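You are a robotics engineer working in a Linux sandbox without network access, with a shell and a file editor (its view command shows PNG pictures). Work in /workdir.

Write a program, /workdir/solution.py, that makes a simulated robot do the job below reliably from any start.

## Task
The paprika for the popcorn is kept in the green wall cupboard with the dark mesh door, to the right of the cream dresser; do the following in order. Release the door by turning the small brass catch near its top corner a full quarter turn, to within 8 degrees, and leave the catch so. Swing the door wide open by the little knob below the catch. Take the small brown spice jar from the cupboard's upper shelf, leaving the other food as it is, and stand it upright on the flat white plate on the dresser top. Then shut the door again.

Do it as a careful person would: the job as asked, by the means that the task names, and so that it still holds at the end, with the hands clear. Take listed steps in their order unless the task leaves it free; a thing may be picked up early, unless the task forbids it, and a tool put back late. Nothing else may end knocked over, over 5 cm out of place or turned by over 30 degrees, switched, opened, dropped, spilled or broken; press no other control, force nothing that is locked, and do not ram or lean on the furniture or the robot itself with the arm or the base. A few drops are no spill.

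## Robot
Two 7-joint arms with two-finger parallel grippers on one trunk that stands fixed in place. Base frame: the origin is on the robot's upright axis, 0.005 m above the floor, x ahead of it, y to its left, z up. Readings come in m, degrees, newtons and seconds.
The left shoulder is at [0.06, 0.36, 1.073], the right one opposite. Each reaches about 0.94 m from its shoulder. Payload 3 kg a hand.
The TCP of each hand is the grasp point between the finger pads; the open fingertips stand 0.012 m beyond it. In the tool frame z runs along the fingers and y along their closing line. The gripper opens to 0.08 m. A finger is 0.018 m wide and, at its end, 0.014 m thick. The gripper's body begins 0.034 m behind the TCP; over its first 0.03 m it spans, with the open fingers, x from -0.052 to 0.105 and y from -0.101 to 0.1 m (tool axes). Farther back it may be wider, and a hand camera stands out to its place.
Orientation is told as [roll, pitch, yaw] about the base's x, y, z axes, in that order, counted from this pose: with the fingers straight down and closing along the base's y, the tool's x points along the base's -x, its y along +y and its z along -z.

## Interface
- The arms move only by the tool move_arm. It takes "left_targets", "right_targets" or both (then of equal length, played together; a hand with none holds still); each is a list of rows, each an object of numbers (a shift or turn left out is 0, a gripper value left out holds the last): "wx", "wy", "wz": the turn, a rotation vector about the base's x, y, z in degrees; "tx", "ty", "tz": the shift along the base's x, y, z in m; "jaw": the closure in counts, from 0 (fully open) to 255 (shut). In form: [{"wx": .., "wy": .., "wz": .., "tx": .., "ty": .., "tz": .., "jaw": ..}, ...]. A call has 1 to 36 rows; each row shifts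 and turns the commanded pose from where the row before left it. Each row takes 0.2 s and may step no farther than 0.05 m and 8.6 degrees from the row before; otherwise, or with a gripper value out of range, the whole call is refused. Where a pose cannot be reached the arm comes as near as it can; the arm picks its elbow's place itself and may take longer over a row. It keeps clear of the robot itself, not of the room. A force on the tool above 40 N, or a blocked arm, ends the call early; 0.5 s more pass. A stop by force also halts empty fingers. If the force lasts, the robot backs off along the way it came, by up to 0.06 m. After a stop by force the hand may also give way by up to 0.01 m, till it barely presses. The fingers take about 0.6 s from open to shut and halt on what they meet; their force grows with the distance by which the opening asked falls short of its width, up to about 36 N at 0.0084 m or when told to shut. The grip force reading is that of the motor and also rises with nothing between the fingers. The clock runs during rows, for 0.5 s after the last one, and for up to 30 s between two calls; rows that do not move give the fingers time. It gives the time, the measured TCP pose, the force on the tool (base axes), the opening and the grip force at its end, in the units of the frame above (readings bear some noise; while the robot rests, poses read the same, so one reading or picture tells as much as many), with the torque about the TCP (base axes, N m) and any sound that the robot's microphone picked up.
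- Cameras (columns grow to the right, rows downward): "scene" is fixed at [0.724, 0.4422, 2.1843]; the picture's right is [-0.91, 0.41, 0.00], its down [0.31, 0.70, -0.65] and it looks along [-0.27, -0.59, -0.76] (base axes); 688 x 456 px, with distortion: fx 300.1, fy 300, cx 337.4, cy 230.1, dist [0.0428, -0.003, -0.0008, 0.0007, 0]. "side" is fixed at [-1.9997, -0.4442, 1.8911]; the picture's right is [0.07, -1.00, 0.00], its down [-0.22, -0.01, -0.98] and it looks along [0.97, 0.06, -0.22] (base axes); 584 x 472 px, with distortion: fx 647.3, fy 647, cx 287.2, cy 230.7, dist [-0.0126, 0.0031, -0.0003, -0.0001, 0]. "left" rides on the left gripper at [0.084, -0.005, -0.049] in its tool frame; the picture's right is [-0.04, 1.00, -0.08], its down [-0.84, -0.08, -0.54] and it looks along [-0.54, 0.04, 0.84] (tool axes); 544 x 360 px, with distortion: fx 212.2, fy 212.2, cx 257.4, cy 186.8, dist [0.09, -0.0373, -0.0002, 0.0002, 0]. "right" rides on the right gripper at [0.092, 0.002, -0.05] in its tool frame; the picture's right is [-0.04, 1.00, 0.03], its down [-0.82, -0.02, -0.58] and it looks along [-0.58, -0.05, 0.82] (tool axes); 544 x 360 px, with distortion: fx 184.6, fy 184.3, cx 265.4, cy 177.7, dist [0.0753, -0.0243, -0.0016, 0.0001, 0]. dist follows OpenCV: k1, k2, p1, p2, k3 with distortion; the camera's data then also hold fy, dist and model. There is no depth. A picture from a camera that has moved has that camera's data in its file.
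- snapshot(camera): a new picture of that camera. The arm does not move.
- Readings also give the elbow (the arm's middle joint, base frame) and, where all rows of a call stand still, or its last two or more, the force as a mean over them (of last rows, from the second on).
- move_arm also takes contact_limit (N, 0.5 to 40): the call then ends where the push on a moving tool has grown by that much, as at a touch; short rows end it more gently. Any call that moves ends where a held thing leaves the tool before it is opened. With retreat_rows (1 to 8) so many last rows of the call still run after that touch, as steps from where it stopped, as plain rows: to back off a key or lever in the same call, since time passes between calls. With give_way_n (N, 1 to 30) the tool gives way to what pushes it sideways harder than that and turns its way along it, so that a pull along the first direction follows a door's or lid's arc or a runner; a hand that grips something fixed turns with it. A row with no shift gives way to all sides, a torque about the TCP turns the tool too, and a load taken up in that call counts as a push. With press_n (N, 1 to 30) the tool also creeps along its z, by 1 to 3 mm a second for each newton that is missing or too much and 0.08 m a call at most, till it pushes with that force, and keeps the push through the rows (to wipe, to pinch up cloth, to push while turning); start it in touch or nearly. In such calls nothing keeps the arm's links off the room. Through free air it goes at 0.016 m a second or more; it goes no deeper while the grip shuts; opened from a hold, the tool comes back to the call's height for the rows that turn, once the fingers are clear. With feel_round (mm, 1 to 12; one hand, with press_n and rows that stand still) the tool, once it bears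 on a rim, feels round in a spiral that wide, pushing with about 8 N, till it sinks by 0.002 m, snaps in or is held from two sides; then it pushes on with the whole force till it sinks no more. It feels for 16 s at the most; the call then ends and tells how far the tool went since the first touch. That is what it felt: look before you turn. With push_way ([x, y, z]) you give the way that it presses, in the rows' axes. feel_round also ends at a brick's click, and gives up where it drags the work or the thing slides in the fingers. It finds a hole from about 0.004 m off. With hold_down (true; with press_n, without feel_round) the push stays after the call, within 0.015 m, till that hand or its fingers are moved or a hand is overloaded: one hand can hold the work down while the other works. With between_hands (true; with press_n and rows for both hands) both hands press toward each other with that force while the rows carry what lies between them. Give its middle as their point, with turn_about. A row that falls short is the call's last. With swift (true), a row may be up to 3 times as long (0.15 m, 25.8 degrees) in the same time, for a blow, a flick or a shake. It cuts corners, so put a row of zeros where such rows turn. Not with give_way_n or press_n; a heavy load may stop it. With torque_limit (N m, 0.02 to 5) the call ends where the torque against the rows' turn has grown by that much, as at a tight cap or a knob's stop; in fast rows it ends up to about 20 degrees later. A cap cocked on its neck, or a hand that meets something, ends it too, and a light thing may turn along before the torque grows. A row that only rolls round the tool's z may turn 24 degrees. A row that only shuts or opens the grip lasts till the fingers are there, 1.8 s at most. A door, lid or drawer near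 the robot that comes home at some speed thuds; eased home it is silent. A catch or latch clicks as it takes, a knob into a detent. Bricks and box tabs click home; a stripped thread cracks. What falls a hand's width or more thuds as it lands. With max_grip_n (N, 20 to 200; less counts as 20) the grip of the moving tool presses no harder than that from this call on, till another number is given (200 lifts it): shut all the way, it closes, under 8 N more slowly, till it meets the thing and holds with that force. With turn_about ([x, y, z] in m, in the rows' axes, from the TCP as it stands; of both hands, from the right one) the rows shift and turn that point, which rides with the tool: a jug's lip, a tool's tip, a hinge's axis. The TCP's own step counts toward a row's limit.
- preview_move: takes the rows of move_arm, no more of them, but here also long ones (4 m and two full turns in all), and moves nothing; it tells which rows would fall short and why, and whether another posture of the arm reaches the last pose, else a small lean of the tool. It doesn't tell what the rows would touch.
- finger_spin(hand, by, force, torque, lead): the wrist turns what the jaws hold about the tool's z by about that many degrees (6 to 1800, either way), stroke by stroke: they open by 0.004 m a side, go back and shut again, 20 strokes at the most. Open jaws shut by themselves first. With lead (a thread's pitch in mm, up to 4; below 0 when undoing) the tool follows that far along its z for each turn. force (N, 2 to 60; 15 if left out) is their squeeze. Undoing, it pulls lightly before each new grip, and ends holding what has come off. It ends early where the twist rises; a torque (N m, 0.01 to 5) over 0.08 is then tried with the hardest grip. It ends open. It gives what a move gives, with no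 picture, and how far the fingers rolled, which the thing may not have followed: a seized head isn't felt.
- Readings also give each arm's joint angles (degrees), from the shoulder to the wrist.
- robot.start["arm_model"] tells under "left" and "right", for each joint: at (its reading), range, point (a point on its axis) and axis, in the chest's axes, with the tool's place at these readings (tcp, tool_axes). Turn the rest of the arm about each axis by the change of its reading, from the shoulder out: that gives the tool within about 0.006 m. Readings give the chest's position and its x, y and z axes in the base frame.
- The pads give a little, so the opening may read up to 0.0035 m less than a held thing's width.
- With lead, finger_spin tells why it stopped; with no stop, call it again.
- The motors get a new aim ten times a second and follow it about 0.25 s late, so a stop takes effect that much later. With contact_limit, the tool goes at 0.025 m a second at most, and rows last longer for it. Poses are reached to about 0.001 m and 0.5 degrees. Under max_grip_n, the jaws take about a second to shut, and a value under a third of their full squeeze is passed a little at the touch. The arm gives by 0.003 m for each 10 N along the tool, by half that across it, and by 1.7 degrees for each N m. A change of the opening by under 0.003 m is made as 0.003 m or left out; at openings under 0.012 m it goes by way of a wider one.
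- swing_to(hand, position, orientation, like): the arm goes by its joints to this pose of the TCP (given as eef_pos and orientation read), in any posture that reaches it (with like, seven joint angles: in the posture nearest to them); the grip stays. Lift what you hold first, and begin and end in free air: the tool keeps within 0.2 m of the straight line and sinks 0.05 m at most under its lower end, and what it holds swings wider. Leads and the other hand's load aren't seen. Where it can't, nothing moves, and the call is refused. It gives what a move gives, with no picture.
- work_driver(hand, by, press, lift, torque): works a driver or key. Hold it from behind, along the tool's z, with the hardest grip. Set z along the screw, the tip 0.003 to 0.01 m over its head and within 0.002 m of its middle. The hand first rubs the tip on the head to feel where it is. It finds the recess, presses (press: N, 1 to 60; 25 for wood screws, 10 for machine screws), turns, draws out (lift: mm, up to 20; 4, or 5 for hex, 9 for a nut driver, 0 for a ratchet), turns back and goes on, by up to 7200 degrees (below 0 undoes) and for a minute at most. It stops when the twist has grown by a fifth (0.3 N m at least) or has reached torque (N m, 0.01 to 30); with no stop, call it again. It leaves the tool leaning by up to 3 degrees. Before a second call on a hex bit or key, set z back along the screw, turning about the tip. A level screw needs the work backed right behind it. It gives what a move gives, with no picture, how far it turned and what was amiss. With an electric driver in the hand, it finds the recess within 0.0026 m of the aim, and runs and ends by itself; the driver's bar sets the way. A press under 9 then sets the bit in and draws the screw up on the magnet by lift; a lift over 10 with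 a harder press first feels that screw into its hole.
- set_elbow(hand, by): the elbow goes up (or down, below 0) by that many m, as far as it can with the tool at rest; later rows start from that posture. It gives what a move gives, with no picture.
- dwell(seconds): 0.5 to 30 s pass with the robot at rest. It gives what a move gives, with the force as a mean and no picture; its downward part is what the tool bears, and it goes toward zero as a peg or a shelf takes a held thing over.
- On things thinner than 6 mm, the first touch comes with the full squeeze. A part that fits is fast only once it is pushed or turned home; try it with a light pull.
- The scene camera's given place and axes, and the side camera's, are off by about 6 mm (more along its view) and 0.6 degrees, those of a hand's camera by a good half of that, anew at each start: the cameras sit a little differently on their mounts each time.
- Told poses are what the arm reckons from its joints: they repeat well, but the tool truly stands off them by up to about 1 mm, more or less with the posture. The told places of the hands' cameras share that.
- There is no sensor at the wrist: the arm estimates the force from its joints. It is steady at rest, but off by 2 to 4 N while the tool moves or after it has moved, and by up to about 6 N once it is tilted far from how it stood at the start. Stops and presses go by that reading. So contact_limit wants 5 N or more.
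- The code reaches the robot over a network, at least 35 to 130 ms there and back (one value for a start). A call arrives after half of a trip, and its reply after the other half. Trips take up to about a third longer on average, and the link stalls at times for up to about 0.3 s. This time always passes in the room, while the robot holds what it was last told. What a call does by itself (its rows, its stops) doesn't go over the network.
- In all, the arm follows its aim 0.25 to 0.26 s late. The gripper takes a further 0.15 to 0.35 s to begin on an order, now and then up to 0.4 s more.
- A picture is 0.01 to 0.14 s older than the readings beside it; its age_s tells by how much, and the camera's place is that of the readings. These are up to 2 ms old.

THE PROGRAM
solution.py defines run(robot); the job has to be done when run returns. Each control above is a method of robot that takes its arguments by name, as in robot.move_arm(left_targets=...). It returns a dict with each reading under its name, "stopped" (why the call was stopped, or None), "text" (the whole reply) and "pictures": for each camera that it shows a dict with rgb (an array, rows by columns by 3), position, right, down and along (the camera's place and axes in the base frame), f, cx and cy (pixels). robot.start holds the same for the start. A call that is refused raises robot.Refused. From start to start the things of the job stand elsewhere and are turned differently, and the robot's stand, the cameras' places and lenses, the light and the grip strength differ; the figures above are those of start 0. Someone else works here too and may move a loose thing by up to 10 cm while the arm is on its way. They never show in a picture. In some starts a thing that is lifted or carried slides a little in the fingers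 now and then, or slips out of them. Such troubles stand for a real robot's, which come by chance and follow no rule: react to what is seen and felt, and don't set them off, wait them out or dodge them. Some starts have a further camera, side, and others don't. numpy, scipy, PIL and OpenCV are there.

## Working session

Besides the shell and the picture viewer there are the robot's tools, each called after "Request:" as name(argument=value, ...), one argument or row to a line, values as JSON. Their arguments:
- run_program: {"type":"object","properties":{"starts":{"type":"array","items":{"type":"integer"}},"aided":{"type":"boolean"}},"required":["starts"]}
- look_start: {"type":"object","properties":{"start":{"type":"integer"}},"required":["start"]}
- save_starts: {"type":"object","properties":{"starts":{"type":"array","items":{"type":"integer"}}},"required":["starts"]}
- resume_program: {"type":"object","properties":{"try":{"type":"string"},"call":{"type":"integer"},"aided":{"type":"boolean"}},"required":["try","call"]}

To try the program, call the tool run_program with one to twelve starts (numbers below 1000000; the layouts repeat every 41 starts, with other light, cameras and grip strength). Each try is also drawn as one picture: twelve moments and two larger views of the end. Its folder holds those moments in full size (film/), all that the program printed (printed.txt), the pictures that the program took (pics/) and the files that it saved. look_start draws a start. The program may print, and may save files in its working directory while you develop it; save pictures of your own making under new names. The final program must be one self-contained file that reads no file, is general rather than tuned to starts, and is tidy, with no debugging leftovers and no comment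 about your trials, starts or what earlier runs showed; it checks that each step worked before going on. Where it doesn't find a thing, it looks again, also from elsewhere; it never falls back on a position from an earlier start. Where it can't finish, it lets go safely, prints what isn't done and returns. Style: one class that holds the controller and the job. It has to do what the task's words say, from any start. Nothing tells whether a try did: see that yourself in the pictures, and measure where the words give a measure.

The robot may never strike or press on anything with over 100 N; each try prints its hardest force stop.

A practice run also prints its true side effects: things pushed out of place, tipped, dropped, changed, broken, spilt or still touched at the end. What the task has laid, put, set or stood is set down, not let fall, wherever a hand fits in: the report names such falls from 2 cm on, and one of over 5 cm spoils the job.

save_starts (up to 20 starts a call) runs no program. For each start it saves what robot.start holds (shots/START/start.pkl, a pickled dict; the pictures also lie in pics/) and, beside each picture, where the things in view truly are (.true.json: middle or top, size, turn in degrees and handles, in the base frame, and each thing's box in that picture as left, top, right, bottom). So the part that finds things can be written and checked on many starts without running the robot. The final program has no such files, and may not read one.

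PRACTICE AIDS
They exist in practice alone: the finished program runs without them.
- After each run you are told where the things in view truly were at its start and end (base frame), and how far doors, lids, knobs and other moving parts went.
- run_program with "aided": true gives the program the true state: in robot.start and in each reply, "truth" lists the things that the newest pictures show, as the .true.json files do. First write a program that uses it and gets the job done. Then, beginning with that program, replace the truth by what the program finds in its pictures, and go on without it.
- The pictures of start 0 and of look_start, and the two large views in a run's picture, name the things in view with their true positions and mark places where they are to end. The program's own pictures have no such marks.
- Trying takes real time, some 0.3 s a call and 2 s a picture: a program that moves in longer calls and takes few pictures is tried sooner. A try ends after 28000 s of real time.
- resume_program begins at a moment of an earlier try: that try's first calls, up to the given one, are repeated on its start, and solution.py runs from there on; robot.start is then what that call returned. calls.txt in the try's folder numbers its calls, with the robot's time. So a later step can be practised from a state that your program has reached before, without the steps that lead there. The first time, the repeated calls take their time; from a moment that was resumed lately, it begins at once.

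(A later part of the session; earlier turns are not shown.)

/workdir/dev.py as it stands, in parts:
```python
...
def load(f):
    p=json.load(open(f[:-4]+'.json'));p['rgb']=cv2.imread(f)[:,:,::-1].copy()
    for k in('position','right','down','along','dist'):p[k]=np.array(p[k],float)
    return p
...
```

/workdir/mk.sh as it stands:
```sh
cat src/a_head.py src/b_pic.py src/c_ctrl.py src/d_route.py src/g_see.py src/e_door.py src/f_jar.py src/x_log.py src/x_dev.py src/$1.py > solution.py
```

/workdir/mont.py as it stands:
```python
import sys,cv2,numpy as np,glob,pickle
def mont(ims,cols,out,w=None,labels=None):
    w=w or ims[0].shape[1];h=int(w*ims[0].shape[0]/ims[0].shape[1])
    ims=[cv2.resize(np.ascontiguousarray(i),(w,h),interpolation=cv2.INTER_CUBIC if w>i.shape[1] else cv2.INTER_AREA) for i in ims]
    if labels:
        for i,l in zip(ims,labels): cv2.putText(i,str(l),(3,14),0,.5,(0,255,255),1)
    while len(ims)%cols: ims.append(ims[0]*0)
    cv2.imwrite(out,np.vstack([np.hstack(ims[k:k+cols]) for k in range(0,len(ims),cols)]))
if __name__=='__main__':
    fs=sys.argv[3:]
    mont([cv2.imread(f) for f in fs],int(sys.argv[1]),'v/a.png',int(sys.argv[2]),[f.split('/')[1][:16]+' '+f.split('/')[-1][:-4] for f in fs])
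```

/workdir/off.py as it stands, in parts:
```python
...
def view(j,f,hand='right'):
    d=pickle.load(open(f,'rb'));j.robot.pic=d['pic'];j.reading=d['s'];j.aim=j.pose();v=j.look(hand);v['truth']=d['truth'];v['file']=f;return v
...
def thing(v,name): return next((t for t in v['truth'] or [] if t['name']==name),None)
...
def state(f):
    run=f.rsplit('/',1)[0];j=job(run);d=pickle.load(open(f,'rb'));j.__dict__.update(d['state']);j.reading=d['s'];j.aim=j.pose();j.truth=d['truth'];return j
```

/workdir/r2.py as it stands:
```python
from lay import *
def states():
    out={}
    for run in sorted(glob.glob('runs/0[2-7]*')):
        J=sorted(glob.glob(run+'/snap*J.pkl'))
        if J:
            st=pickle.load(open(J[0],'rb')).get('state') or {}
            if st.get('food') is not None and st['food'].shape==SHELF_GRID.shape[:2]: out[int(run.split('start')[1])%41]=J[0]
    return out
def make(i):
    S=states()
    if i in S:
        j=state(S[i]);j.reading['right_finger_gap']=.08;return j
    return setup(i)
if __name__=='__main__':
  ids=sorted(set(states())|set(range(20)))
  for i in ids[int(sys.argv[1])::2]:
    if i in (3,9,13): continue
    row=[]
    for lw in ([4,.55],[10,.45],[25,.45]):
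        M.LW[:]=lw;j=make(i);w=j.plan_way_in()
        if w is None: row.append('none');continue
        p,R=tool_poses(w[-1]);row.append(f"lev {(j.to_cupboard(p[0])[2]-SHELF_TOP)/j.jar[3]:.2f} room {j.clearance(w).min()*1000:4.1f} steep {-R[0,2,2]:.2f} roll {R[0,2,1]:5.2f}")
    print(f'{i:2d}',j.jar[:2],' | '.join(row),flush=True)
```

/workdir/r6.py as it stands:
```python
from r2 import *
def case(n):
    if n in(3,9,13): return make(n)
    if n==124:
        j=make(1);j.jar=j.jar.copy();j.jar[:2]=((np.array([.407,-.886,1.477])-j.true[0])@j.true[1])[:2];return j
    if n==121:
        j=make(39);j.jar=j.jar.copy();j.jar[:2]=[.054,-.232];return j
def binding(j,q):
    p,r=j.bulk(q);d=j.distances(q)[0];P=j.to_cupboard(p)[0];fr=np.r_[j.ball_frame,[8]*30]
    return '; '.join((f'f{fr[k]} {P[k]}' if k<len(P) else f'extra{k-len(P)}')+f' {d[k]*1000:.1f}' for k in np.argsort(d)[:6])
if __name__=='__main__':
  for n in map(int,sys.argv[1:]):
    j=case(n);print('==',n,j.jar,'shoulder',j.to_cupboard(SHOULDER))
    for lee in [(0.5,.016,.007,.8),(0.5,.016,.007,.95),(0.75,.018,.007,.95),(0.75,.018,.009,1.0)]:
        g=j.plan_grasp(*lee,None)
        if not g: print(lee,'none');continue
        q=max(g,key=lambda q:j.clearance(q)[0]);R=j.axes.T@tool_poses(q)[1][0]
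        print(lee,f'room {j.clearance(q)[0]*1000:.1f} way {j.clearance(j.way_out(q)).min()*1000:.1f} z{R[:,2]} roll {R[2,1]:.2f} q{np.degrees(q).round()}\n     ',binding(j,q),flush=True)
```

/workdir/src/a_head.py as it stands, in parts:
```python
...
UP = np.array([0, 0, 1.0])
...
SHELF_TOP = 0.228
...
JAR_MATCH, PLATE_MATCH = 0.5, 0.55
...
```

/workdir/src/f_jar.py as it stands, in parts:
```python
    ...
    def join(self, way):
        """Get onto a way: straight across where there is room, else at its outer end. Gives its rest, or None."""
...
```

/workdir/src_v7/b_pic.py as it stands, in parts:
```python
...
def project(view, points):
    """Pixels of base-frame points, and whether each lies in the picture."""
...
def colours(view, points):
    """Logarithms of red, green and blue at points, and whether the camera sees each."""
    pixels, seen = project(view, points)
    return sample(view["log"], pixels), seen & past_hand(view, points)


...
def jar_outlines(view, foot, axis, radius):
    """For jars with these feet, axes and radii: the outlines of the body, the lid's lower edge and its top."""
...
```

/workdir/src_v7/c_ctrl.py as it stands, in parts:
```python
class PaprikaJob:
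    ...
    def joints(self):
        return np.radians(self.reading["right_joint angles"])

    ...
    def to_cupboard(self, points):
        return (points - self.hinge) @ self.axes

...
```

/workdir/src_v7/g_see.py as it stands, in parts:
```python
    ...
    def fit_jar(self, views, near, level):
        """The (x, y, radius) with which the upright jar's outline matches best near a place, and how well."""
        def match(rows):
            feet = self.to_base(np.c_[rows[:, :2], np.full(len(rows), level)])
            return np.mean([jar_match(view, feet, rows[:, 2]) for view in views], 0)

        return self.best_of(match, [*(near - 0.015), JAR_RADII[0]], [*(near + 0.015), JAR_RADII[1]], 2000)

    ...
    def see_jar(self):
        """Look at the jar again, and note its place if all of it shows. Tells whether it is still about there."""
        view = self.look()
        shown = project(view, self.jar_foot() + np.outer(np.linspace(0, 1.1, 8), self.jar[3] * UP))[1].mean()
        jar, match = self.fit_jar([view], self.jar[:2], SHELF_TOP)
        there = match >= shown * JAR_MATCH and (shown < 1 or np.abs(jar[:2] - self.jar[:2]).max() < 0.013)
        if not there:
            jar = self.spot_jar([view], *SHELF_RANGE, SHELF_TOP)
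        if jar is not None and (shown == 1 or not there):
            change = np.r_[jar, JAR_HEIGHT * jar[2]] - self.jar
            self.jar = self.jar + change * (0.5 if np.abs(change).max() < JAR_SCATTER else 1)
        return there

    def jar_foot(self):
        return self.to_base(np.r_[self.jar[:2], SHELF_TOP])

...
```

```bash
cd /workdir && cat src/b_pic.py; grep -n "def " src/g_see.py
```

```text
# A view is a picture's dict with its colours as floats and its camera's axes as a matrix.

def project(view, points):
    """Pixels of base-frame points, and whether each lies in the picture."""
    local = (points - view["position"]) @ view["axes"]
    x, y = np.moveaxis(local[..., :2] / np.maximum(local[..., 2:], 1e-4), -1, 0)
    k1, k2, p1, p2, k3 = view["dist"]
    r = x * x + y * y
    bulge = 1 + r * (k1 + r * (k2 + r * k3))
    u = view["cx"] + view["f"] * (x * bulge + 2 * p1 * x * y + p2 * (r + 2 * x * x))
    v = view["cy"] + view["fy"] * (y * bulge + 2 * p2 * x * y + p1 * (r + 2 * y * y))
    rows, columns = view["rgb"].shape[:2]
    unfolded = (r < 12) & (1 + r * (3 * k1 + 5 * k2 * r) > 0.3)
    return np.stack([u, v], -1), unfolded & (u > 2) & (v > 2) & (u < columns - 3) & (v < rows - 3)


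def past_hand(view, points):
    """Whether the camera sees each point past its own hand's fingers and palm."""
    clear = np.ones(points.shape[:-1], bool)
    if "hand" not in view:
        return clear
    position, rotation, gap = view["hand"]
    eye, local = (view["position"] - position) @ rotation, (points - position) @ rotation
    for face in (0.012, -0.012):
        share = (eye[0] - face) / np.maximum(eye[0] - local[..., 0], 1e-6)
        _, y, z = np.moveaxis(eye + share[..., None] * (local - eye), -1, 0)
        out = np.abs(y) - gap / 2
        finger = (z < 0.016) & (out > -0.003) & (out < 0.028 - 0.6 * z)
        clear &= (share > 1) | ~(finger | (z < -0.022))
    return clear


def sample(image, pixels):
    """An image's values between its pixels."""
    u, v = (np.clip(pixels[..., k], 0, image.shape[1 - k] - 1.001) for k in (0, 1))
    column, row = u.astype(int), v.astype(int)
    u, v = (u - column)[..., None], (v - row)[..., None]
    return ((image[row, column] * (1 - u) + image[row, column + 1] * u) * (1 - v)
            + (image[row + 1, column] * (1 - u) + image[row + 1, column + 1] * u) * v)


def colours(view, points):
    """Logarithms of red, green and blue at points, and whether the camera sees each."""
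    pixels, seen = project(view, points)
    return sample(view["log"], pixels), seen & past_hand(view, points)


def steps(view, outline, width):
    """The change of colour from outside an outline to inside, so many pixels each way; 0 where unseen.

    An outline is its points, its direction at each, and roughly the way out.
    """
    points, tangents, outward = outline
    rays = points - view["position"]
    across = unit(np.cross(tangents, rays)) * np.linalg.norm(rays, axis=-1, keepdims=True) * width / view["f"]
    across *= np.sign((across * outward).sum(-1, keepdims=True))
    (inner, outer), seen = colours(view, np.array([points - across, points + across]))
    return (inner - outer) * seen.all(0)[..., None]


def soft(values, scale=0.25):
    return values / np.hypot(values, scale)


def straight_edges(edges, origin, axes):
    """The outline of a part's straight edges, for each of many turns of the part."""
    start, end, inward = np.moveaxis(edges[:, :, None], 1, 0)
    local = np.broadcast_arrays(start + np.linspace(0, 1, 20)[:, None] * (end - start), end - start, -inward)
    points, tangents, outward = np.einsum("nij,okj->onki", axes, np.reshape(local, (3, -1, 3)))
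    return origin + points, tangents, outward


def circle(centre, first, second, angles):
    """The outline of circles, given by two radii at right angles, at these angles in rad."""
    cos, sin = np.cos(angles)[..., None], np.sin(angles)[..., None]
    outward = cos * first[..., None, :] + sin * second[..., None, :]
    tangents = cos * second[..., None, :] - sin * first[..., None, :]
    return np.array(np.broadcast_arrays(centre[..., None, :] + outward, tangents, outward))


def jar_outlines(view, foot, axis, radius):
    """For jars with these feet, axes and radii: the outlines of the body, the lid's lower edge and its top."""
    axis, radius = np.broadcast_to(axis, foot.shape), np.reshape(radius, (-1, 1))
    aside = np.cross(axis, view["position"] - foot)
    limb = np.arccos(np.minimum(radius / np.linalg.norm(aside, axis=1, keepdims=True), 0.9))
    aside, up = unit(aside) * radius, axis * radius * JAR_HEIGHT
    front = np.cross(aside, axis)
    flanks = np.concatenate([circle(foot + level * up, 0.96 * front, 0.96 * aside, limb * [-1, 1])
                             for level in np.linspace(0.1, 0.68, 6)], 2)
    flanks[1] = axis[:, None]
    bottom = circle(foot + 0.02 * up, 0.93 * front, 0.93 * aside, limb * np.linspace(-0.8, 0.8, 7))
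    collar = circle(foot + 0.8 * up, 0.89 * front, 0.89 * aside, limb * np.linspace(-0.7, 0.7, 7))
    collar[2] *= -1
    lid = circle(foot + up, 0.885 * front, 0.885 * aside, np.linspace(-3, 3, 20))
    return np.concatenate([flanks, bottom], 2), collar, lid


def jar_match(view, foot, radius):
    """How well upright jars on these feet match a view: a red body under a grey lid."""
    body, collar, lid = (steps(view, outline, 1.5) for outline in jar_outlines(view, foot, UP, radius))
    redder = soft(np.hstack([body, collar]) @ RED)
    return (redder.mean(1) + soft(np.linalg.norm(np.hstack([body, collar, lid]), axis=2), 0.6).mean(1)) / 2


def jar_redness(view, foot, radius):
    """How much redder than their surroundings upright jars on these feet would be in a view."""
    aside = unit(np.cross(UP, view["position"] - foot)) * np.reshape(radius, (-1, 1))
    levels = [foot + np.multiply.outer(level * JAR_HEIGHT * radius, UP) for level in (0.08, 0.3, 0.5, 0.62, 0.72)]
    on = np.hstack([circle(level, np.cross(aside, UP), aside, np.linspace(-0.7, 0.7, 4))[0] for level in levels])
    off = np.stack([level + side * aside for level in levels for side in (-1.5, 1.5)], 1)
    (inner, seen), (outer, _) = colours(view, on), colours(view, off)
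    return ((inner @ RED - 0.7 * (outer @ RED).mean(1, keepdims=True)) * seen).mean(1)


def find_edge(view, line, inward, reach):
    """Where the green paint ends, across a line of points, looking so many pixels each way.

    A wide search goes by hue alone, which shadows don't change. Gives the pixels found, the
    line's normals there, each point's weight and whether it is in view.
    """
    pixels, seen = project(view, line)
    along = unit(np.gradient(pixels, axis=0) + 1e-9)
    normals = along[:, ::-1] * [1, -1]
    normals *= np.sign(((project(view, line + 0.002 * inward)[0] - pixels) * normals).sum(1))[:, None]
    offsets = np.arange(-reach, reach + 0.01, 0.1)
    across = pixels[:, None] + offsets[:, None] * normals[:, None]
    image, mix = (view["log"], -50 * RED) if reach > 3 else (view["rgb"], [-0.5, 1, 0])
    profile = np.mean([sample(image, across + k * along[:, None]) for k in range(-3, 4)], 0) @ mix
    slope = ndimage.gaussian_filter1d(profile, 8, axis=1, order=1, mode="nearest")
    best = slope.argmax(1)
    seen &= past_hand(view, line)
    weight = (seen & (best > 4) & (best < len(offsets) - 5)) * np.clip(slope.max(1) / 0.3, 0, 1)
    return pixels + offsets[best, None] * normals, normals, weight, seen
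4:    def look(self, camera="right"):
16:    def mounted(view, mount):
22:    def look_from(self, eye, target, up=(0, 0, 1)):
28:    def best_of(self, score, low, high, count):
42:    def spot_door(self, view):
47:        def score(places):
57:    def fit_cupboard(self, views):
62:        def misses(x):
68:        def residuals(x):
87:    def refit_cupboard(self, view):
96:    def find_cupboard(self):
119:    def catch_angle(self, view):
130:    def door_angle(self, view):
143:    def see_door(self, view, tolerance=3.0):
161:    def spot_jar(self, views, low, high, level):
163:        def redness(rows):
171:    def fit_jar(self, views, near, level):
173:        def match(rows):
179:    def map_food(self, views):
196:    def survey_shelf(self):
208:    def see_jar(self):
221:    def jar_foot(self):
224:    def fit_held_jar(self, view):
226:        def seats(rows):
230:        def match(rows):
243:    def arm_mask(self, view):
253:    def spot_plate(self, view):
255:        def match(rows):
268:    def find_plate(self):
```

```bash
cd /workdir && python mont.py 2 544 runs/089_start124/pics/{122,125,160,163}_right.png
```

```text
(no output)
```

View /workdir/v/a.png

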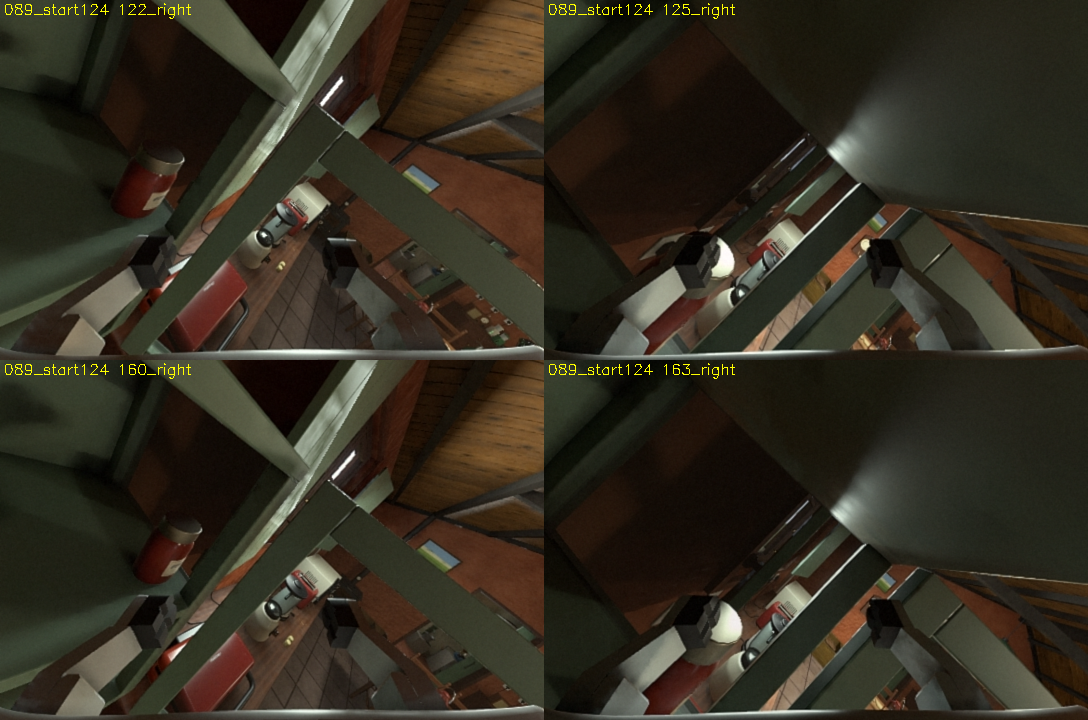

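```bash
cd /workdir && export OMP_NUM_THREADS=1 OPENBLAS_NUM_THREADS=1 && cat off.py | head -60; sed -n 1,22p src/g_see.py
```

```text
import solution as M, numpy as np, pickle, glob, time, sys, re
from solution import *
from dev import cup
class Replay:
    def __init__(s,i): s.start=pickle.load(open(f'shots/{i%41}/start.pkl','rb'))
    def snapshot(s,camera): return dict(pictures={camera:s.pic})
def job(run):
    i=int(run.split('start')[1].strip('/'));j=M.PaprikaJob(Replay(i));j.true=cup(i%41 if i%41 not in(22,29,30) else 0);j.run_=run;return j
def files(j,tags): return sorted(glob.glob(f'{j.run_}/snap*[{tags}].pkl'))
def view(j,f,hand='right'):
    d=pickle.load(open(f,'rb'));j.robot.pic=d['pic'];j.reading=d['s'];j.aim=j.pose();v=j.look(hand);v['truth']=d['truth'];v['file']=f;return v
def locate(j,fs):
    vs=[view(j,f) for f in fs];p,sc=j.spot_door(vs[0]);j.hinge,j.axes,j.mount=p[:3],turn('z',p[3]),np.zeros(6);j.sc=sc
    j.fit_cupboard(vs[:1]);return j.fit_cupboard(vs)
def err(j):
    h,C=j.true;return np.r_[(j.hinge-h)@C*1000,(j.to_base(CATCH)-h-C@CATCH)@C*1000].round(1)
import os
def ready(run):
    j=job(run);f=run+'/cal.npy'
    if not os.path.exists(f):
        locate(j,files(j,'V')+files(j,'A')[:2]+files(j,'C'));np.save(f,np.r_[j.hinge,j.axes.ravel(),j.mount])
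    x=np.load(f);j.hinge,j.axes,j.mount=x[:3],x[3:12].reshape(3,3),x[12:];return j
def thing(v,name): return next((t for t in v['truth'] or [] if t['name']==name),None)
def gam(v,sc=1): return cv2.resize((255*(v['rgb'][:,:,::-1]/255.)**.65).astype(np.uint8),None,fx=sc,fy=sc,interpolation=cv2.INTER_CUBIC)
def state(f):
    run=f.rsplit('/',1)[0];j=job(run);d=pickle.load(open(f,'rb'));j.__dict__.update(d['state']);j.reading=d['s'];j.aim=j.pose();j.truth=d['truth'];return j

    # ---------------------------------------------------------------- looking

    def look(self, camera="right"):
        view = dict(self.robot.snapshot(camera=camera)["pictures"][camera])
        view.setdefault("fy", view["f"])
        view.setdefault("dist", np.zeros(5))
        view["rgb"] = np.asarray(view["rgb"], np.float32)
        view["log"] = np.log(cv2.GaussianBlur(view["rgb"], (0, 0), 0.8) + 4)
        view["told"] = np.array(view["position"]), np.column_stack([view["right"], view["down"], view["along"]])
        if camera in ("left", "right"):
            view["hand"] = *self.pose(camera), self.reading[camera + "_finger_gap"]
        return self.mounted(view, self.mount if camera == "right" else np.zeros(6))

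    @staticmethod
    def mounted(view, mount):
        """The view with its camera shifted and turned on its bracket by so much."""
        position, axes = view["told"]
        return {**view, "position": position + axes @ mount[:3],
                "axes": axes @ Rotation.from_rotvec(mount[3:]).as_matrix()}

    def look_from(self, eye, target, up=(0, 0, 1)):
```

```bash
cd /workdir && export OMP_NUM_THREADS=1 OPENBLAS_NUM_THREADS=1 && cat > r9.py <<'EOF'
from lay import *
n=0;full=0
for f in sorted(glob.glob('runs/0[3-9]*/snap*J.pkl')):
    try: j=state(f)
    except Exception as e: continue
    if j.jar is None: continue
    v=view(j,f);axis=j.jar_foot()+np.outer(np.linspace(0,1.1,8),j.jar[3]*UP)
    old=project(v,axis)[1].mean();new=colours(v,axis)[1].mean()
    body,collar,lid=jar_outlines(v,j.jar_foot()[None],UP,j.jar[2])
    out=colours(v,np.concatenate([body[0],collar[0]],1))[1].mean()
    n+=1
    if old==new==out==1: full+=1;continue
    jar,m=j.fit_jar([v],j.jar[:2],SHELF_TOP);t=thing(v,'spice jar')
    e=(j.to_cupboard(np.array(t['centre']))[:2]-np.array([j.jar[:2],jar[:2]])).ravel()*1000 if t else ''
    if old!=new or m<old*JAR_MATCH or (old==1 and out<1): print(f[5:],f'old {old:.2f} new {new:.2f} outline {out:.2f} match {m:.2f}',np.round(e) if t else '')
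print(n,full)
EOF
python r9.py 2>&1 | tail -70
```

```text
030_start97/snap09J.pkl old 1.00 new 1.00 outline 0.96 match 0.81 [ 0. -0.  0. -0.]
075_start39/snap13J.pkl old 1.00 new 1.00 outline 0.85 match 0.25 [ 67. -17.  58.  -2.]
075_start80/snap15J.pkl old 1.00 new 1.00 outline 0.96 match 0.73 [ 1. -0.  1. -1.]
085_start80/snap13J.pkl old 1.00 new 1.00 outline 0.92 match 0.27 [  8. -74.  -7. -63.]
089_start124/snap03J.pkl old 1.00 new 0.12 outline 0.00 match 0.13 [  0.   1.  15. -14.]
089_start124/snap08J.pkl old 1.00 new 1.00 outline 0.96 match 0.70 [1. 1. 1. 3.]
089_start124/snap09J.pkl old 1.00 new 0.12 outline 0.00 match 0.12 [  1.   2.  16. -13.]
089_start124/snap14J.pkl old 1.00 new 1.00 outline 0.85 match 0.67 [ 0. -0.  0.  3.]
089_start124/snap15J.pkl old 1.00 new 0.12 outline 0.04 match 0.14 [ 0.  1. 11. -1.]
089_start124/snap24J.pkl old 1.00 new 0.88 outline 0.73 match 0.60 [1. 0. 1. 3.]
089_start124/snap25J.pkl old 1.00 new 0.12 outline 0.00 match 0.13 [  1.   2.  15. -12.]
128 113
```

```bash
cd /workdir && sed -i 's/shown = project(view, self.jar_foot()/shown = colours(view, self.jar_foot()/' src/g_see.py && diff -r src src_v7 | head -20; sh mk.sh x_t14
```

```text
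diff -r src/a_head.py src_v7/a_head.py
105,106c105
<           (0.3, 0.012, 0.006, 0.75, 0.004), (0.5, 0.013, 0.005, 0.75, 0.003), (0.5, 0.016, 0.007, 0.8, 0.002),
<           (0.65, 0.017, 0.007, 0.9, 0.002)]
---
>           (0.3, 0.012, 0.006, 0.75, 0.004), (0.5, 0.013, 0.005, 0.75, 0.003), (0.5, 0.016, 0.007, 0.8, 0.003)]
diff -r src/g_see.py src_v7/g_see.py
211c211
<         shown = colours(view, self.jar_foot() + np.outer(np.linspace(0, 1.1, 8), self.jar[3] * UP))[1].mean()
---
>         shown = project(view, self.jar_foot() + np.outer(np.linspace(0, 1.1, 8), self.jar[3] * UP))[1].mean()
Only in src: x_t14.py
```

Request:
resume_program(
  try="086_start124",
  call=84,
  aided=true,
)

```text
start 124: the program ran to its end; ended at 327 s after 38 calls; force stops 0; side effects: the hand isn't clear of meat safe door; picture: runs/090_start124/film.png
truly, at the start (base frame, m): meat safe catch middle [0.75, -0.761, 1.508], turned to -0.0 degrees (shut 0.0, open 90.0); meat safe door middle [0.557, -0.798, 1.428], turned to 0.0 degrees (shut 0.0, open 105.0); spice jar middle [0.446, -0.844, 1.477], turned -140.0 degrees; enamel plate middle [0.698, 0.116, 0.878], turned 5.0 degrees; cheese wheel middle [0.498, -0.979, 1.261], turned 171.0 degrees; grater crank middle [0.685, 0.497, 0.956], turned to 0.0 degrees (shut 0.0, open 360.0); sandwich press lid middle [0.032, -0.828, 0.951], turned to -0.0 degrees (shut 0.0, open 100.0); left shutter middle [0.089, -0.99, 1.658], turned to 166.0 degrees (shut 0.0, open 170.0); lard pot middle [0.935, 0.564, 1.446], turned -85.0 degrees; lard pot lid middle [0.935, 0.564, 1.461], turned -85.0 degrees; sandwich press plug middle [-0.022, -1.129, 1.148], turned -175.0 degrees
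truly, at the end (base frame, m): meat safe catch middle [0.766, -0.759, 1.523], turned to 90.0 degrees (shut 0.0, open 90.0); meat safe door middle [0.303, -0.619, 1.428], turned to 105.0 degrees (shut 0.0, open 105.0); spice jar middle [0.409, -0.872, 1.477], turned -160.0 degrees; enamel plate middle [0.698, 0.116, 0.878], turned 5.0 degrees; dry salami middle [0.642, -0.954, 1.456], turned -177.0 degrees; dry salami middle [0.661, -0.859, 1.456], turned 158.0 degrees; cheese wheel middle [0.498, -0.979, 1.261], turned 171.0 degrees; dry salami middle [0.674, -1.03, 1.456], turned -168.0 degrees; ham sandwich middle [0.681, -0.904, 1.241]; left shutter middle [0.089, -0.99, 1.658], turned to 166.0 degrees (shut 0.0, open 170.0); grater crank middle [0.685, 0.497, 0.956], turned to 0.0 degrees (shut 0.0, open 360.0); lard pot middle [0.935, 0.564, 1.446], turned -85.0 degrees; lard pot lid middle [0.935, 0.564, 1.461], turned -85.0 degrees
truly, parts that move: meat safe catch turns from 0 (shut) to 90 (open) degrees: -0 at the start, -0 to 90 on the way, 90 at the end; meat safe door turns from 0 (shut) to 105 (open) degrees: 0 at the start, 0 to 105 on the way, 105 at the end; grater crank turns from 0 (shut) to 360 (open) degrees: 0 at the start, 0 to 0 on the way, 0 at the end; sandwich press lid turns from 0 (shut) to 100 (open) degrees: -0 at the start, -0 to -0 on the way, -0 at the end; left shutter turns from 0 (shut) to 170 (open) degrees: 166 at the start, 166 to 166 on the way, 166 at the end
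```

```bash
cd /workdir && d=$(ls -d runs/*start124 | tail -1); echo $d; grep -v '^ *$' $d/printed.txt | grep -v '^  [0-9]* \(move\|set_e\)' | cut -c1-170; grep stopped $d/printed.txt | cut -c1-260
```

```text
runs/090_start124
fit_jar [ 0.0373 -0.0859  0.0218  0.7594]
spot_jar [ 0.0373 -0.0859  0.0218]
plan_way_in 0.0066 [0.8552 0.5174 0.0299] [  10.   76. -136.   67.   12.   78. -171.]
find_way 0.6
true jar [ 0.0387 -0.0846  0.2686] [-0.0376 -0.1157  0.1298] 0
fit_jar [ 0.0396 -0.0842  0.0221  0.7836]
plan_way_in 0.0068 [0.8529 0.5212 0.0308] [  11.   77. -136.   71.   13.   72. -171.]
true jar [ 0.0387 -0.0846  0.2686] [-0.0604 -0.0858  0.0129] 0
fit_jar [ 0.0234 -0.0708  0.0214  0.1106]
plan_way_in 0.0068 [0.8529 0.5212 0.0308] [  11.   77. -136.   71.   13.   72. -171.]
true jar [ 0.0387 -0.0846  0.2686] [-0.066  -0.046   0.0039] 0
fit_jar [ 0.0384 -0.0843  0.0221  0.19  ]
plan_way_in 0.0068 [0.8529 0.5212 0.0308] [  11.   77. -136.   71.   13.   72. -171.]
JAR reach_jar [ 0.0387 -0.0846  0.2686] [-0.0382  0.0001  0.001 ] 0 0.08 [0.8508 0.5245 0.0321]
At 311 s: the right upper arm leant on something, up to 5 N
JAR set_gap [ 0.0406 -0.0858  0.2686] [-0.0448 -0.0103  0.0002] 1 0.0207 [0.849  0.527  0.0387]
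At 313 s: the right upper arm leant on something, up to 40 N
At 313 s: stopped in row 1 (right hand): the arm was blocked (upper arm on something outside); the commanded pose is now the measured one
JAR set_gap [ 0.0419 -0.0708  0.2686] [-0.0549 -0.0015 -0.0042] 0 0.046 [0.848  0.5279 0.0462]
grip_jar False
At 315 s: the right upper arm leant on something, up to 23 N
At 317 s: the right upper arm leant on something, up to 13 N
Not done: jar (the hand is held up in the cupboard).
  27 move_ [3] t312.9 p[0.4256,-0.8943,1.5246] q[-11,72,-128,50,18,78,-163] F[0.5,-5.6,0.8] T[-0.02,0.18,-0.27] g0.046 [90.0, 105.0] the right upper arm leant on something, up to 40 N hardest press of base, trunk or arm so far: 39 N stops so far: 1 stopped in 
At 313 s: stopped in row 1 (right hand): the arm was blocked (upper arm on something outside); the commanded pose is now the measured one
  29 move_ [2,12] t314.8 p[0.4304,-0.8881,1.5323] q[-10,70,-128,50,18,77,-163] F[-0.4,-4.3,-0.2] T[-0.11,0.06,0.01] g0.08 [90.0, 105.0] the right upper arm leant on something, up to 23 N hardest press of base, trunk or arm so far: 39 N stops so far: 1 stopped 
  30 move_ [2,12] t316.6 p[0.433,-0.8769,1.5279] q[-5,69,-126,53,19,77,-166] F[2.8,-9.5,2.3] T[0.2,0.21,-0.07] g0.0798 [90.0, 105.0] the right upper arm leant on something, up to 13 N hardest press of base, trunk or arm so far: 39 N stops so far: 1 stopped in 
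  31 move_ [2,12] t318.0 p[0.4327,-0.8772,1.5284] q[-6,69,-126,52,18,77,-166] F[3.2,-9.1,5.2] T[0.36,0.05,-0.07] g0.0796 [90.0, 105.0] hardest press of base, trunk or arm so far: 39 N stops so far: 1 stopped in row 1 (right hand): the force on the tool changed
  32 move_ [2,12] t319.4 p[0.4327,-0.8767,1.5291] q[-5,68,-125,53,18,76,-166] F[2.3,-9.5,4.7] T[0.25,0.53,0.31] g0.0796 [90.0, 105.0] hardest press of base, trunk or arm so far: 39 N stops so far: 1 stopped in row 1 (right hand): the force on the tool changed 
  33 move_ [2,12] t320.6 p[0.4327,-0.8771,1.529] q[-5,68,-125,53,17,77,-166] F[3.4,-8.6,4.9] T[0.29,0.26,0.05] g0.0798 [90.0, 105.0] hardest press of base, trunk or arm so far: 39 N stops so far: 1 stopped in row 1 (right hand): the force on the tool changed b
  34 move_ [2,12] t321.9 p[0.4326,-0.8772,1.5288] q[-5,68,-124,53,17,77,-166] F[2.1,-8.4,5.0] T[0.34,0.24,0.14] g0.0798 [90.0, 105.0] hardest press of base, trunk or arm so far: 39 N stops so far: 1 stopped in row 1 (right hand): the force on the tool changed 
  35 move_ [2,12] t323.1 p[0.433,-0.8769,1.529] q[-5,68,-124,52,17,77,-165] F[1.1,-8.1,2.4] T[0.17,0.24,0.05] g0.0798 [90.0, 105.0] hardest press of base, trunk or arm so far: 39 N stops so far: 1 stopped in row 1 (right hand): the force on the tool changed by
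  36 move_ [2,12] t324.4 p[0.4327,-0.8769,1.5293] q[-5,68,-124,53,16,77,-166] F[3.6,-7.9,4.0] T[0.19,0.49,0.19] g0.0798 [90.0, 105.0] hardest press of base, trunk or arm so far: 39 N stops so far: 1 stopped in row 1 (right hand): the force on the tool changed 
  37 move_ [2,12] t325.6 p[0.4325,-0.8772,1.5295] q[-5,68,-124,53,16,76,-165] F[5.7,-10,4.3] T[0.2,0.55,-0.02] g0.0798 [90.0, 105.0] hardest press of base, trunk or arm so far: 39 N stops so far: 1 stopped in row 1 (right hand): the force on the tool changed b
  38 move_ [2,12] t327.0 p[0.4325,-0.8772,1.5293] q[-4,67,-123,53,15,77,-165] F[3.7,-9.6,5.8] T[0.33,0.32,-0.03] g0.0798 [90.0, 105.0] hardest press of base, trunk or arm so far: 39 N stops so far: 1 stopped in row 1 (right hand): the force on the tool changed
```

```bash
cd /workdir && export OMP_NUM_THREADS=1 OPENBLAS_NUM_THREADS=1 && cat > r10.py <<'EOF'
from r6 import *
run='runs/090_start124'
j=state(sorted(glob.glob(run+'/snap*J.pkl'))[-1]);print(np.degrees([j.low,j.high]))
for k,(n,a,r) in enumerate(pickle.load(open(run+'/log.pkl','rb'))):
    if r['time_s']<295: continue
    j.reading=r;q=j.joints()
    print(r['time_s'],n[:5],len(a.get('right_targets',[])),np.degrees(q).round(1),r['right_elbow'],r['right_finger_gap'],r['right_wrist_force'],'STOP' if r['stopped'] else '','\n      ','; '.join(binding(j,q).split('; ')[:4]))
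EOF
python r10.py; ls runs/090_start124/pics/*.png | xargs -n1 basename | tr '\n' ' '
```

```text
[[-164.  -99. -164.    6. -164.  -33. -209.]
 [ 164.   99.  164.  174.  164.  179.  119.]]
295.5 move_ 1 [  -6.1   79.9 -133.6   63.8    4.2   62.4 -174.1] [0.353, -0.451, 1.1839] 0.08 [1.4, -3.5, 2.8]  
       f7 [ 0.178 -0.057  0.397] 15.1; f7 [ 0.178 -0.046  0.264] 20.4; f4 [0.184 0.038 0.168] 22.4; f4 [0.182 0.057 0.188] 30.2
296.4 move_ 1 [  -6.6   79.6 -133.2   63.1    4.6   62.4 -172.7] [0.3518, -0.454, 1.186] 0.08 [0.7, -2.9, 3.3]  
       f7 [ 0.177 -0.06   0.397] 16.0; f7 [ 0.179 -0.051  0.263] 18.2; f4 [0.184 0.034 0.167] 20.3; f5 [0.201 0.024 0.293] 26.2
297.2 move_ 1 [  -7.2   78.9 -132.6   61.9    5.1   63.  -171.5] [0.3489, -0.4578, 1.189] 0.08 [1.6, -3.6, 3.1]  
       f7 [ 0.174 -0.065  0.397] 15.0; f4 [0.184 0.031 0.167] 17.4; f7 [ 0.179 -0.056  0.264] 17.7; f5 [0.222 0.033 0.283] 22.9
298.1 move_ 1 [  -7.9   77.8 -131.6   59.8    6.1   65.2 -169.4] [0.3459, -0.462, 1.1939] 0.08 [2.0, -4.9, 1.7]  
       f7 [ 0.181 -0.062  0.264] 13.8; f4 [0.188 0.028 0.168] 15.2; f7 [ 0.169 -0.069  0.397] 15.7; f5 [0.199 0.014 0.294] 18.7
299.1 move_ 1 [  -7.8   76.  -130.    58.     7.5   67.5 -168.6] [0.342, -0.463, 1.2011] 0.08 [-0.3, -4.5, 1.2]  
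       f7 [ 0.183 -0.063  0.266] 10.9; f4 [0.193 0.031 0.172] 14.2; f7 [ 0.163 -0.073  0.397] 14.5; f4 [0.188 0.048 0.193] 20.3
301.5 move_ 1 [  -8.    74.6 -128.1   56.3    8.1   70.6 -169.1] [0.3388, -0.465, 1.206] 0.08 [1.4, -4.0, 1.5]  
       f8 [ 0.039 -0.05   0.362] 11.8; f7 [ 0.181 -0.067  0.261] 13.2; f4 [0.197 0.03  0.172] 13.6; f5 [0.194 0.007 0.297] 17.0
302.9 move_ 2 [  -8.    72.9 -126.    55.2   10.5   71.9 -165.9] [0.3359, -0.4661, 1.2119] 0.08 [0.5, -4.3, 2.3]  
       f8 [ 0.032 -0.061  0.348] 6.0; f7 [ 0.184 -0.073  0.261] 11.0; f4 [0.2   0.03  0.175] 12.1; f8 [ 0.034 -0.064  0.353] 13.3
303.9 set_e 0 [  -9.3   74.4 -128.6   54.9   14.2   72.4 -167.2] [0.3361, -0.4711, 1.2068] 0.08 [0.5, -6.1, 1.9]  
       f8 [ 0.032 -0.062  0.348] 7.0; f7 [ 0.184 -0.073  0.261] 9.7; f4 [0.202 0.028 0.174] 10.7; f8 [ 0.035 -0.064  0.353] 14.4
305.3 move_ 2 [ -10.1   73.8 -128.3   53.1   18.9   76.9 -162.4] [0.3331, -0.475, 1.2101] 0.08 [1.8, -4.9, 2.8]  
       f8 [ 0.033 -0.061  0.327] 6.0; f7 [ 0.187 -0.078  0.26 ] 7.8; f8 [ 0.024 -0.067  0.325] 9.0; f7 [ 0.157 -0.11   0.256] 9.9
311.4 move_ 3 [ -10.9   72.5 -128.3   51.1   18.4   77.4 -162.8] [0.3289, -0.478, 1.2171] 0.0207 [4.2, -10.7, 30.0]  
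       f8 [ 0.054 -0.112  0.3  ] 1.4; f8 [ 0.037 -0.086  0.319] 3.6; f2 [-0.013  0.343 -0.015] 4.7; f2 [-0.004  0.322  0.001] 5.8
312.9 move_ 3 [ -11.    71.8 -128.1   49.8   17.8   77.6 -162.8] [0.327, -0.4778, 1.2201] 0.046 [0.5, -5.6, 0.8] STOP 
       f2 [-0.014  0.343 -0.012] 2.4; f2 [-0.006  0.322  0.004] 4.0; f2 [-0.023  0.364 -0.028] 5.2; f3 [-0.007  0.335  0.019] 6.1
314.8 move_ 2 [  -9.7   70.3 -127.5   49.6   18.1   77.1 -162.7] [0.326, -0.4719, 1.2269] 0.08 [-0.4, -4.3, -0.2] STOP 
       f8 [ 0.031 -0.058  0.347] -0.8; f7 [ 0.138 -0.078  0.404] 1.0; f2 [-0.014  0.349 -0.005] 2.7; f2 [-0.023  0.37  -0.022] 3.6
316.6 move_ 2 [  -5.4   68.9 -125.8   53.    18.9   77.  -165.6] [0.3301, -0.4531, 1.232] 0.0798 [2.8, -9.5, 2.3] STOP 
       f8 [ 0.033 -0.05   0.342] -1.6; f8 [ 0.035 -0.053  0.347] 2.3; f7 [ 0.138 -0.069  0.403] 3.1; f7 [ 0.199 -0.041  0.287] 6.7
318.0 move_ 2 [  -5.7   68.7 -125.6   52.4   18.2   77.2 -165.5] [0.329, -0.4539, 1.2319] 0.0796 [3.2, -9.1, 5.2] STOP 
       f8 [ 0.033 -0.05   0.344] -1.2; f7 [ 0.138 -0.07   0.404] 1.6; f8 [ 0.035 -0.053  0.349] 2.7; f7 [ 0.199 -0.042  0.288] 7.2
319.4 move_ 2 [  -5.    68.5 -125.1   53.2   17.7   76.5 -166.3] [0.3301, -0.4511, 1.233] 0.0796 [2.3, -9.5, 4.7] STOP 
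       f8 [ 0.033 -0.05   0.344] -0.8; f7 [ 0.139 -0.07   0.403] 2.6; f8 [ 0.035 -0.053  0.349] 3.3; f7 [ 0.198 -0.041  0.287] 7.2
320.6 move_ 2 [  -5.1   68.3 -124.8   52.8   17.4   76.8 -165.7] [0.329, -0.4521, 1.2341] 0.0798 [3.4, -8.6, 4.9] STOP 
       f8 [ 0.033 -0.05   0.343] -0.2; f7 [ 0.139 -0.07   0.403] 3.2; f8 [ 0.035 -0.053  0.348] 3.8; f7 [ 0.199 -0.041  0.287] 5.9
321.9 move_ 2 [  -5.    68.1 -124.5   52.8   16.9   76.8 -165.6] [0.329, -0.4521, 1.2341] 0.0798 [2.1, -8.4, 5.0] STOP 
       f8 [ 0.033 -0.05   0.344] -1.4; f8 [ 0.035 -0.053  0.349] 2.6; f7 [ 0.139 -0.07   0.403] 2.7; f7 [ 0.199 -0.042  0.287] 7.0
323.1 move_ 2 [  -5.1   67.8 -124.2   52.3   16.6   77.1 -165.2] [0.3278, -0.4521, 1.235] 0.0798 [1.1, -8.1, 2.4] STOP 
       f8 [ 0.033 -0.05   0.344] -0.5; f7 [ 0.139 -0.07   0.404] 1.7; f8 [ 0.035 -0.053  0.349] 3.5; f7 [ 0.199 -0.042  0.288] 7.0
324.4 move_ 2 [  -4.7   67.6 -123.8   52.7   16.    76.8 -165.5] [0.328, -0.451, 1.2359] 0.0798 [3.6, -7.9, 4.0] STOP 
       f8 [ 0.033 -0.05   0.344] -1.2; f7 [ 0.139 -0.07   0.403] 2.1; f8 [ 0.035 -0.053  0.349] 2.8; f7 [ 0.199 -0.041  0.287] 7.7
325.6 move_ 2 [  -4.6   67.8 -123.8   53.    15.6   76.4 -165.2] [0.329, -0.4511, 1.235] 0.0798 [5.7, -10.0, 4.3] STOP 
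       f8 [ 0.033 -0.05   0.344] -0.0; f7 [ 0.14  -0.07   0.403] 2.5; f8 [ 0.035 -0.053  0.349] 4.0; f7 [ 0.199 -0.042  0.287] 6.0
327.0 move_ 2 [  -4.5   67.4 -123.3   52.7   15.2   76.6 -165.2] [0.3281, -0.45, 1.236] 0.0798 [3.7, -9.6, 5.8] STOP 
       f8 [ 0.034 -0.05   0.344] 0.9; f7 [ 0.14  -0.07   0.403] 2.8; f8 [ 0.036 -0.053  0.349] 4.9; f7 [ 0.199 -0.041  0.287] 5.6
116_right.png 118_right.png 124_right.png 127_right.png 134_right.png 139_right.png 142_right.png 144_right.png 
```

View /workdir/runs/090_start124/film.png

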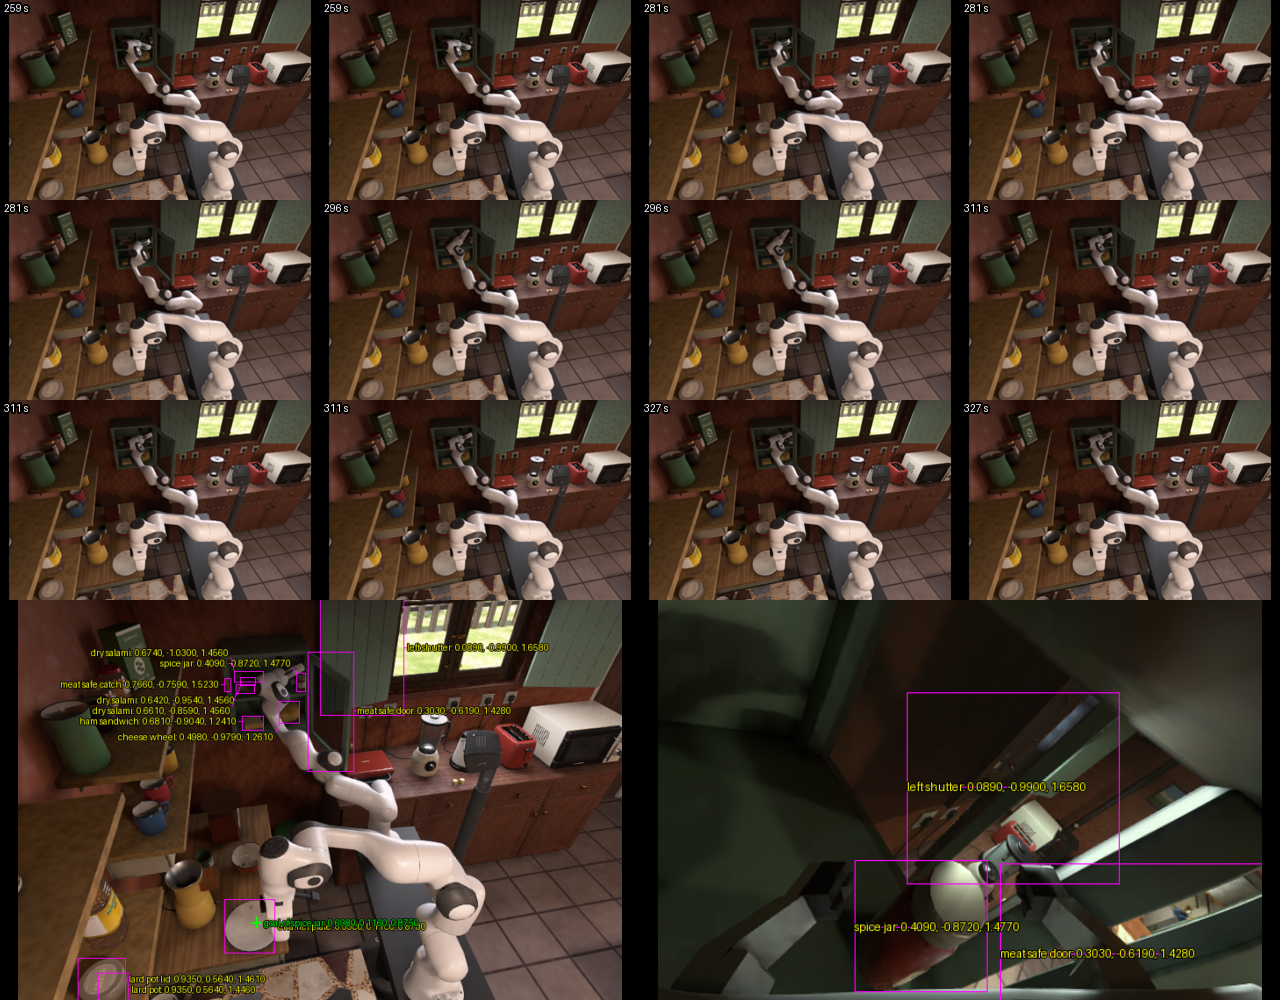

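```bash
cd /workdir && cp src_v7/a_head.py src_v7/g_see.py src/ && sh fin.sh && cmp solution.py final_v7.py && echo same && python mont.py 4 380 $(for s in 122 123 125 127 128 133 135; do ls runs/086_start$s/pics/*.png | tail -4 | sed -n '1p;4p'; done)
```

```text
undefined set() attrs set() unused ['__init__', 'run', '_'] long []
same
```

View /workdir/v/a.png

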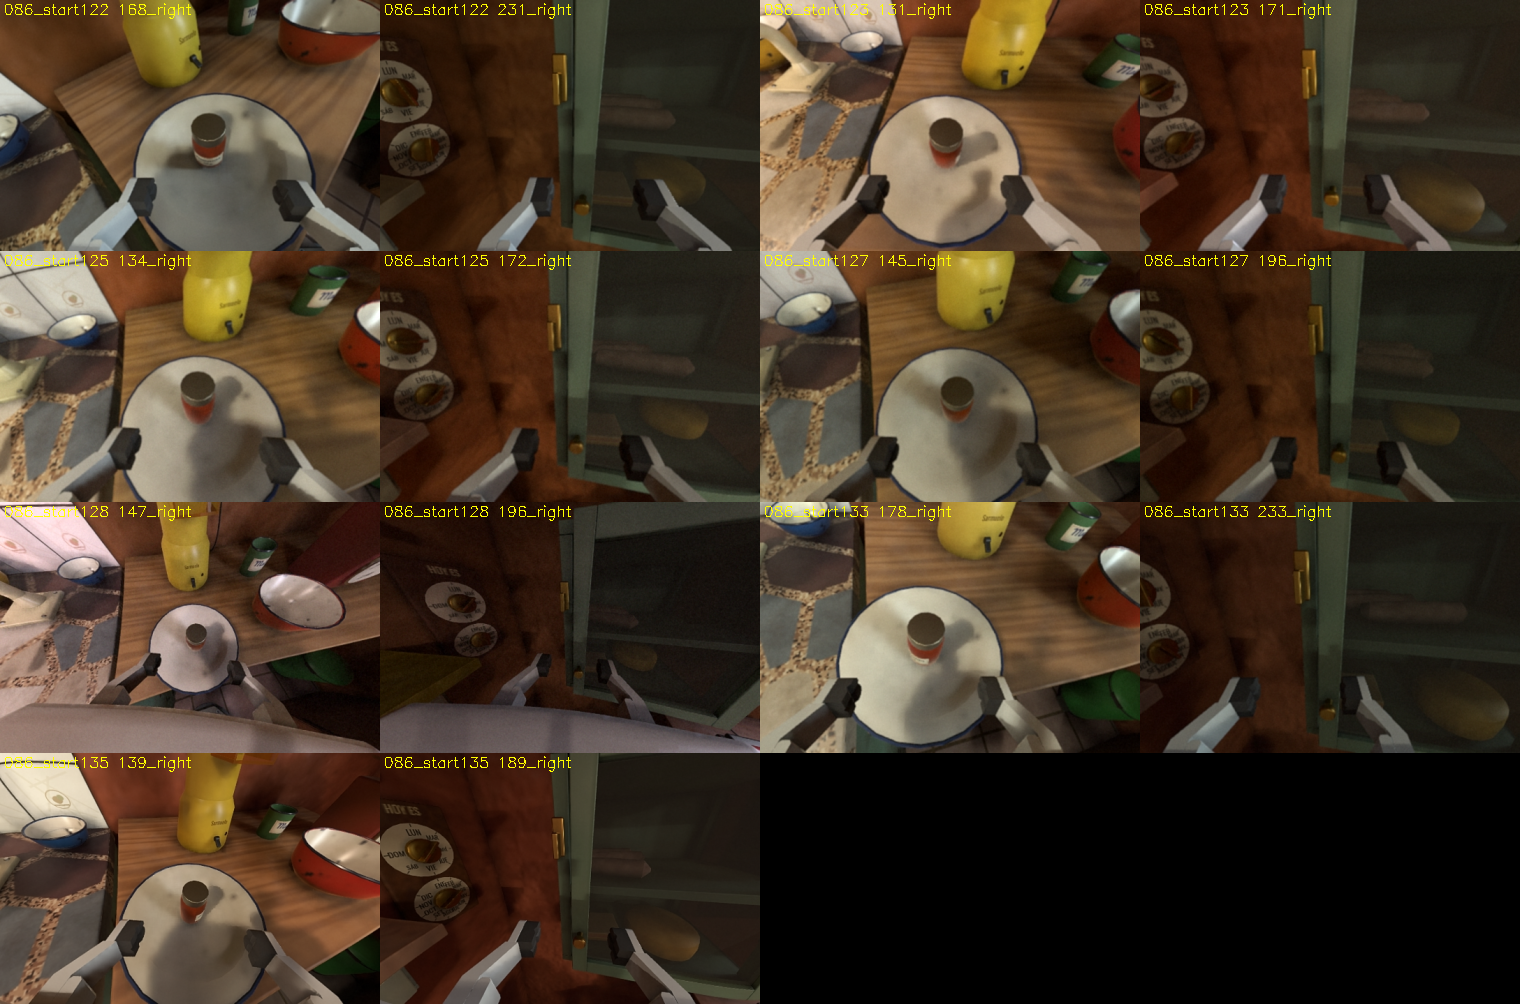

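```bash
cd /workdir && ls runs | sed 's/.*start//' | sort -n | uniq | awk '$1>=136' | tr '\n' ' '; cmp solution.py final_v7.py && echo same
```

```text
136 137 same
```

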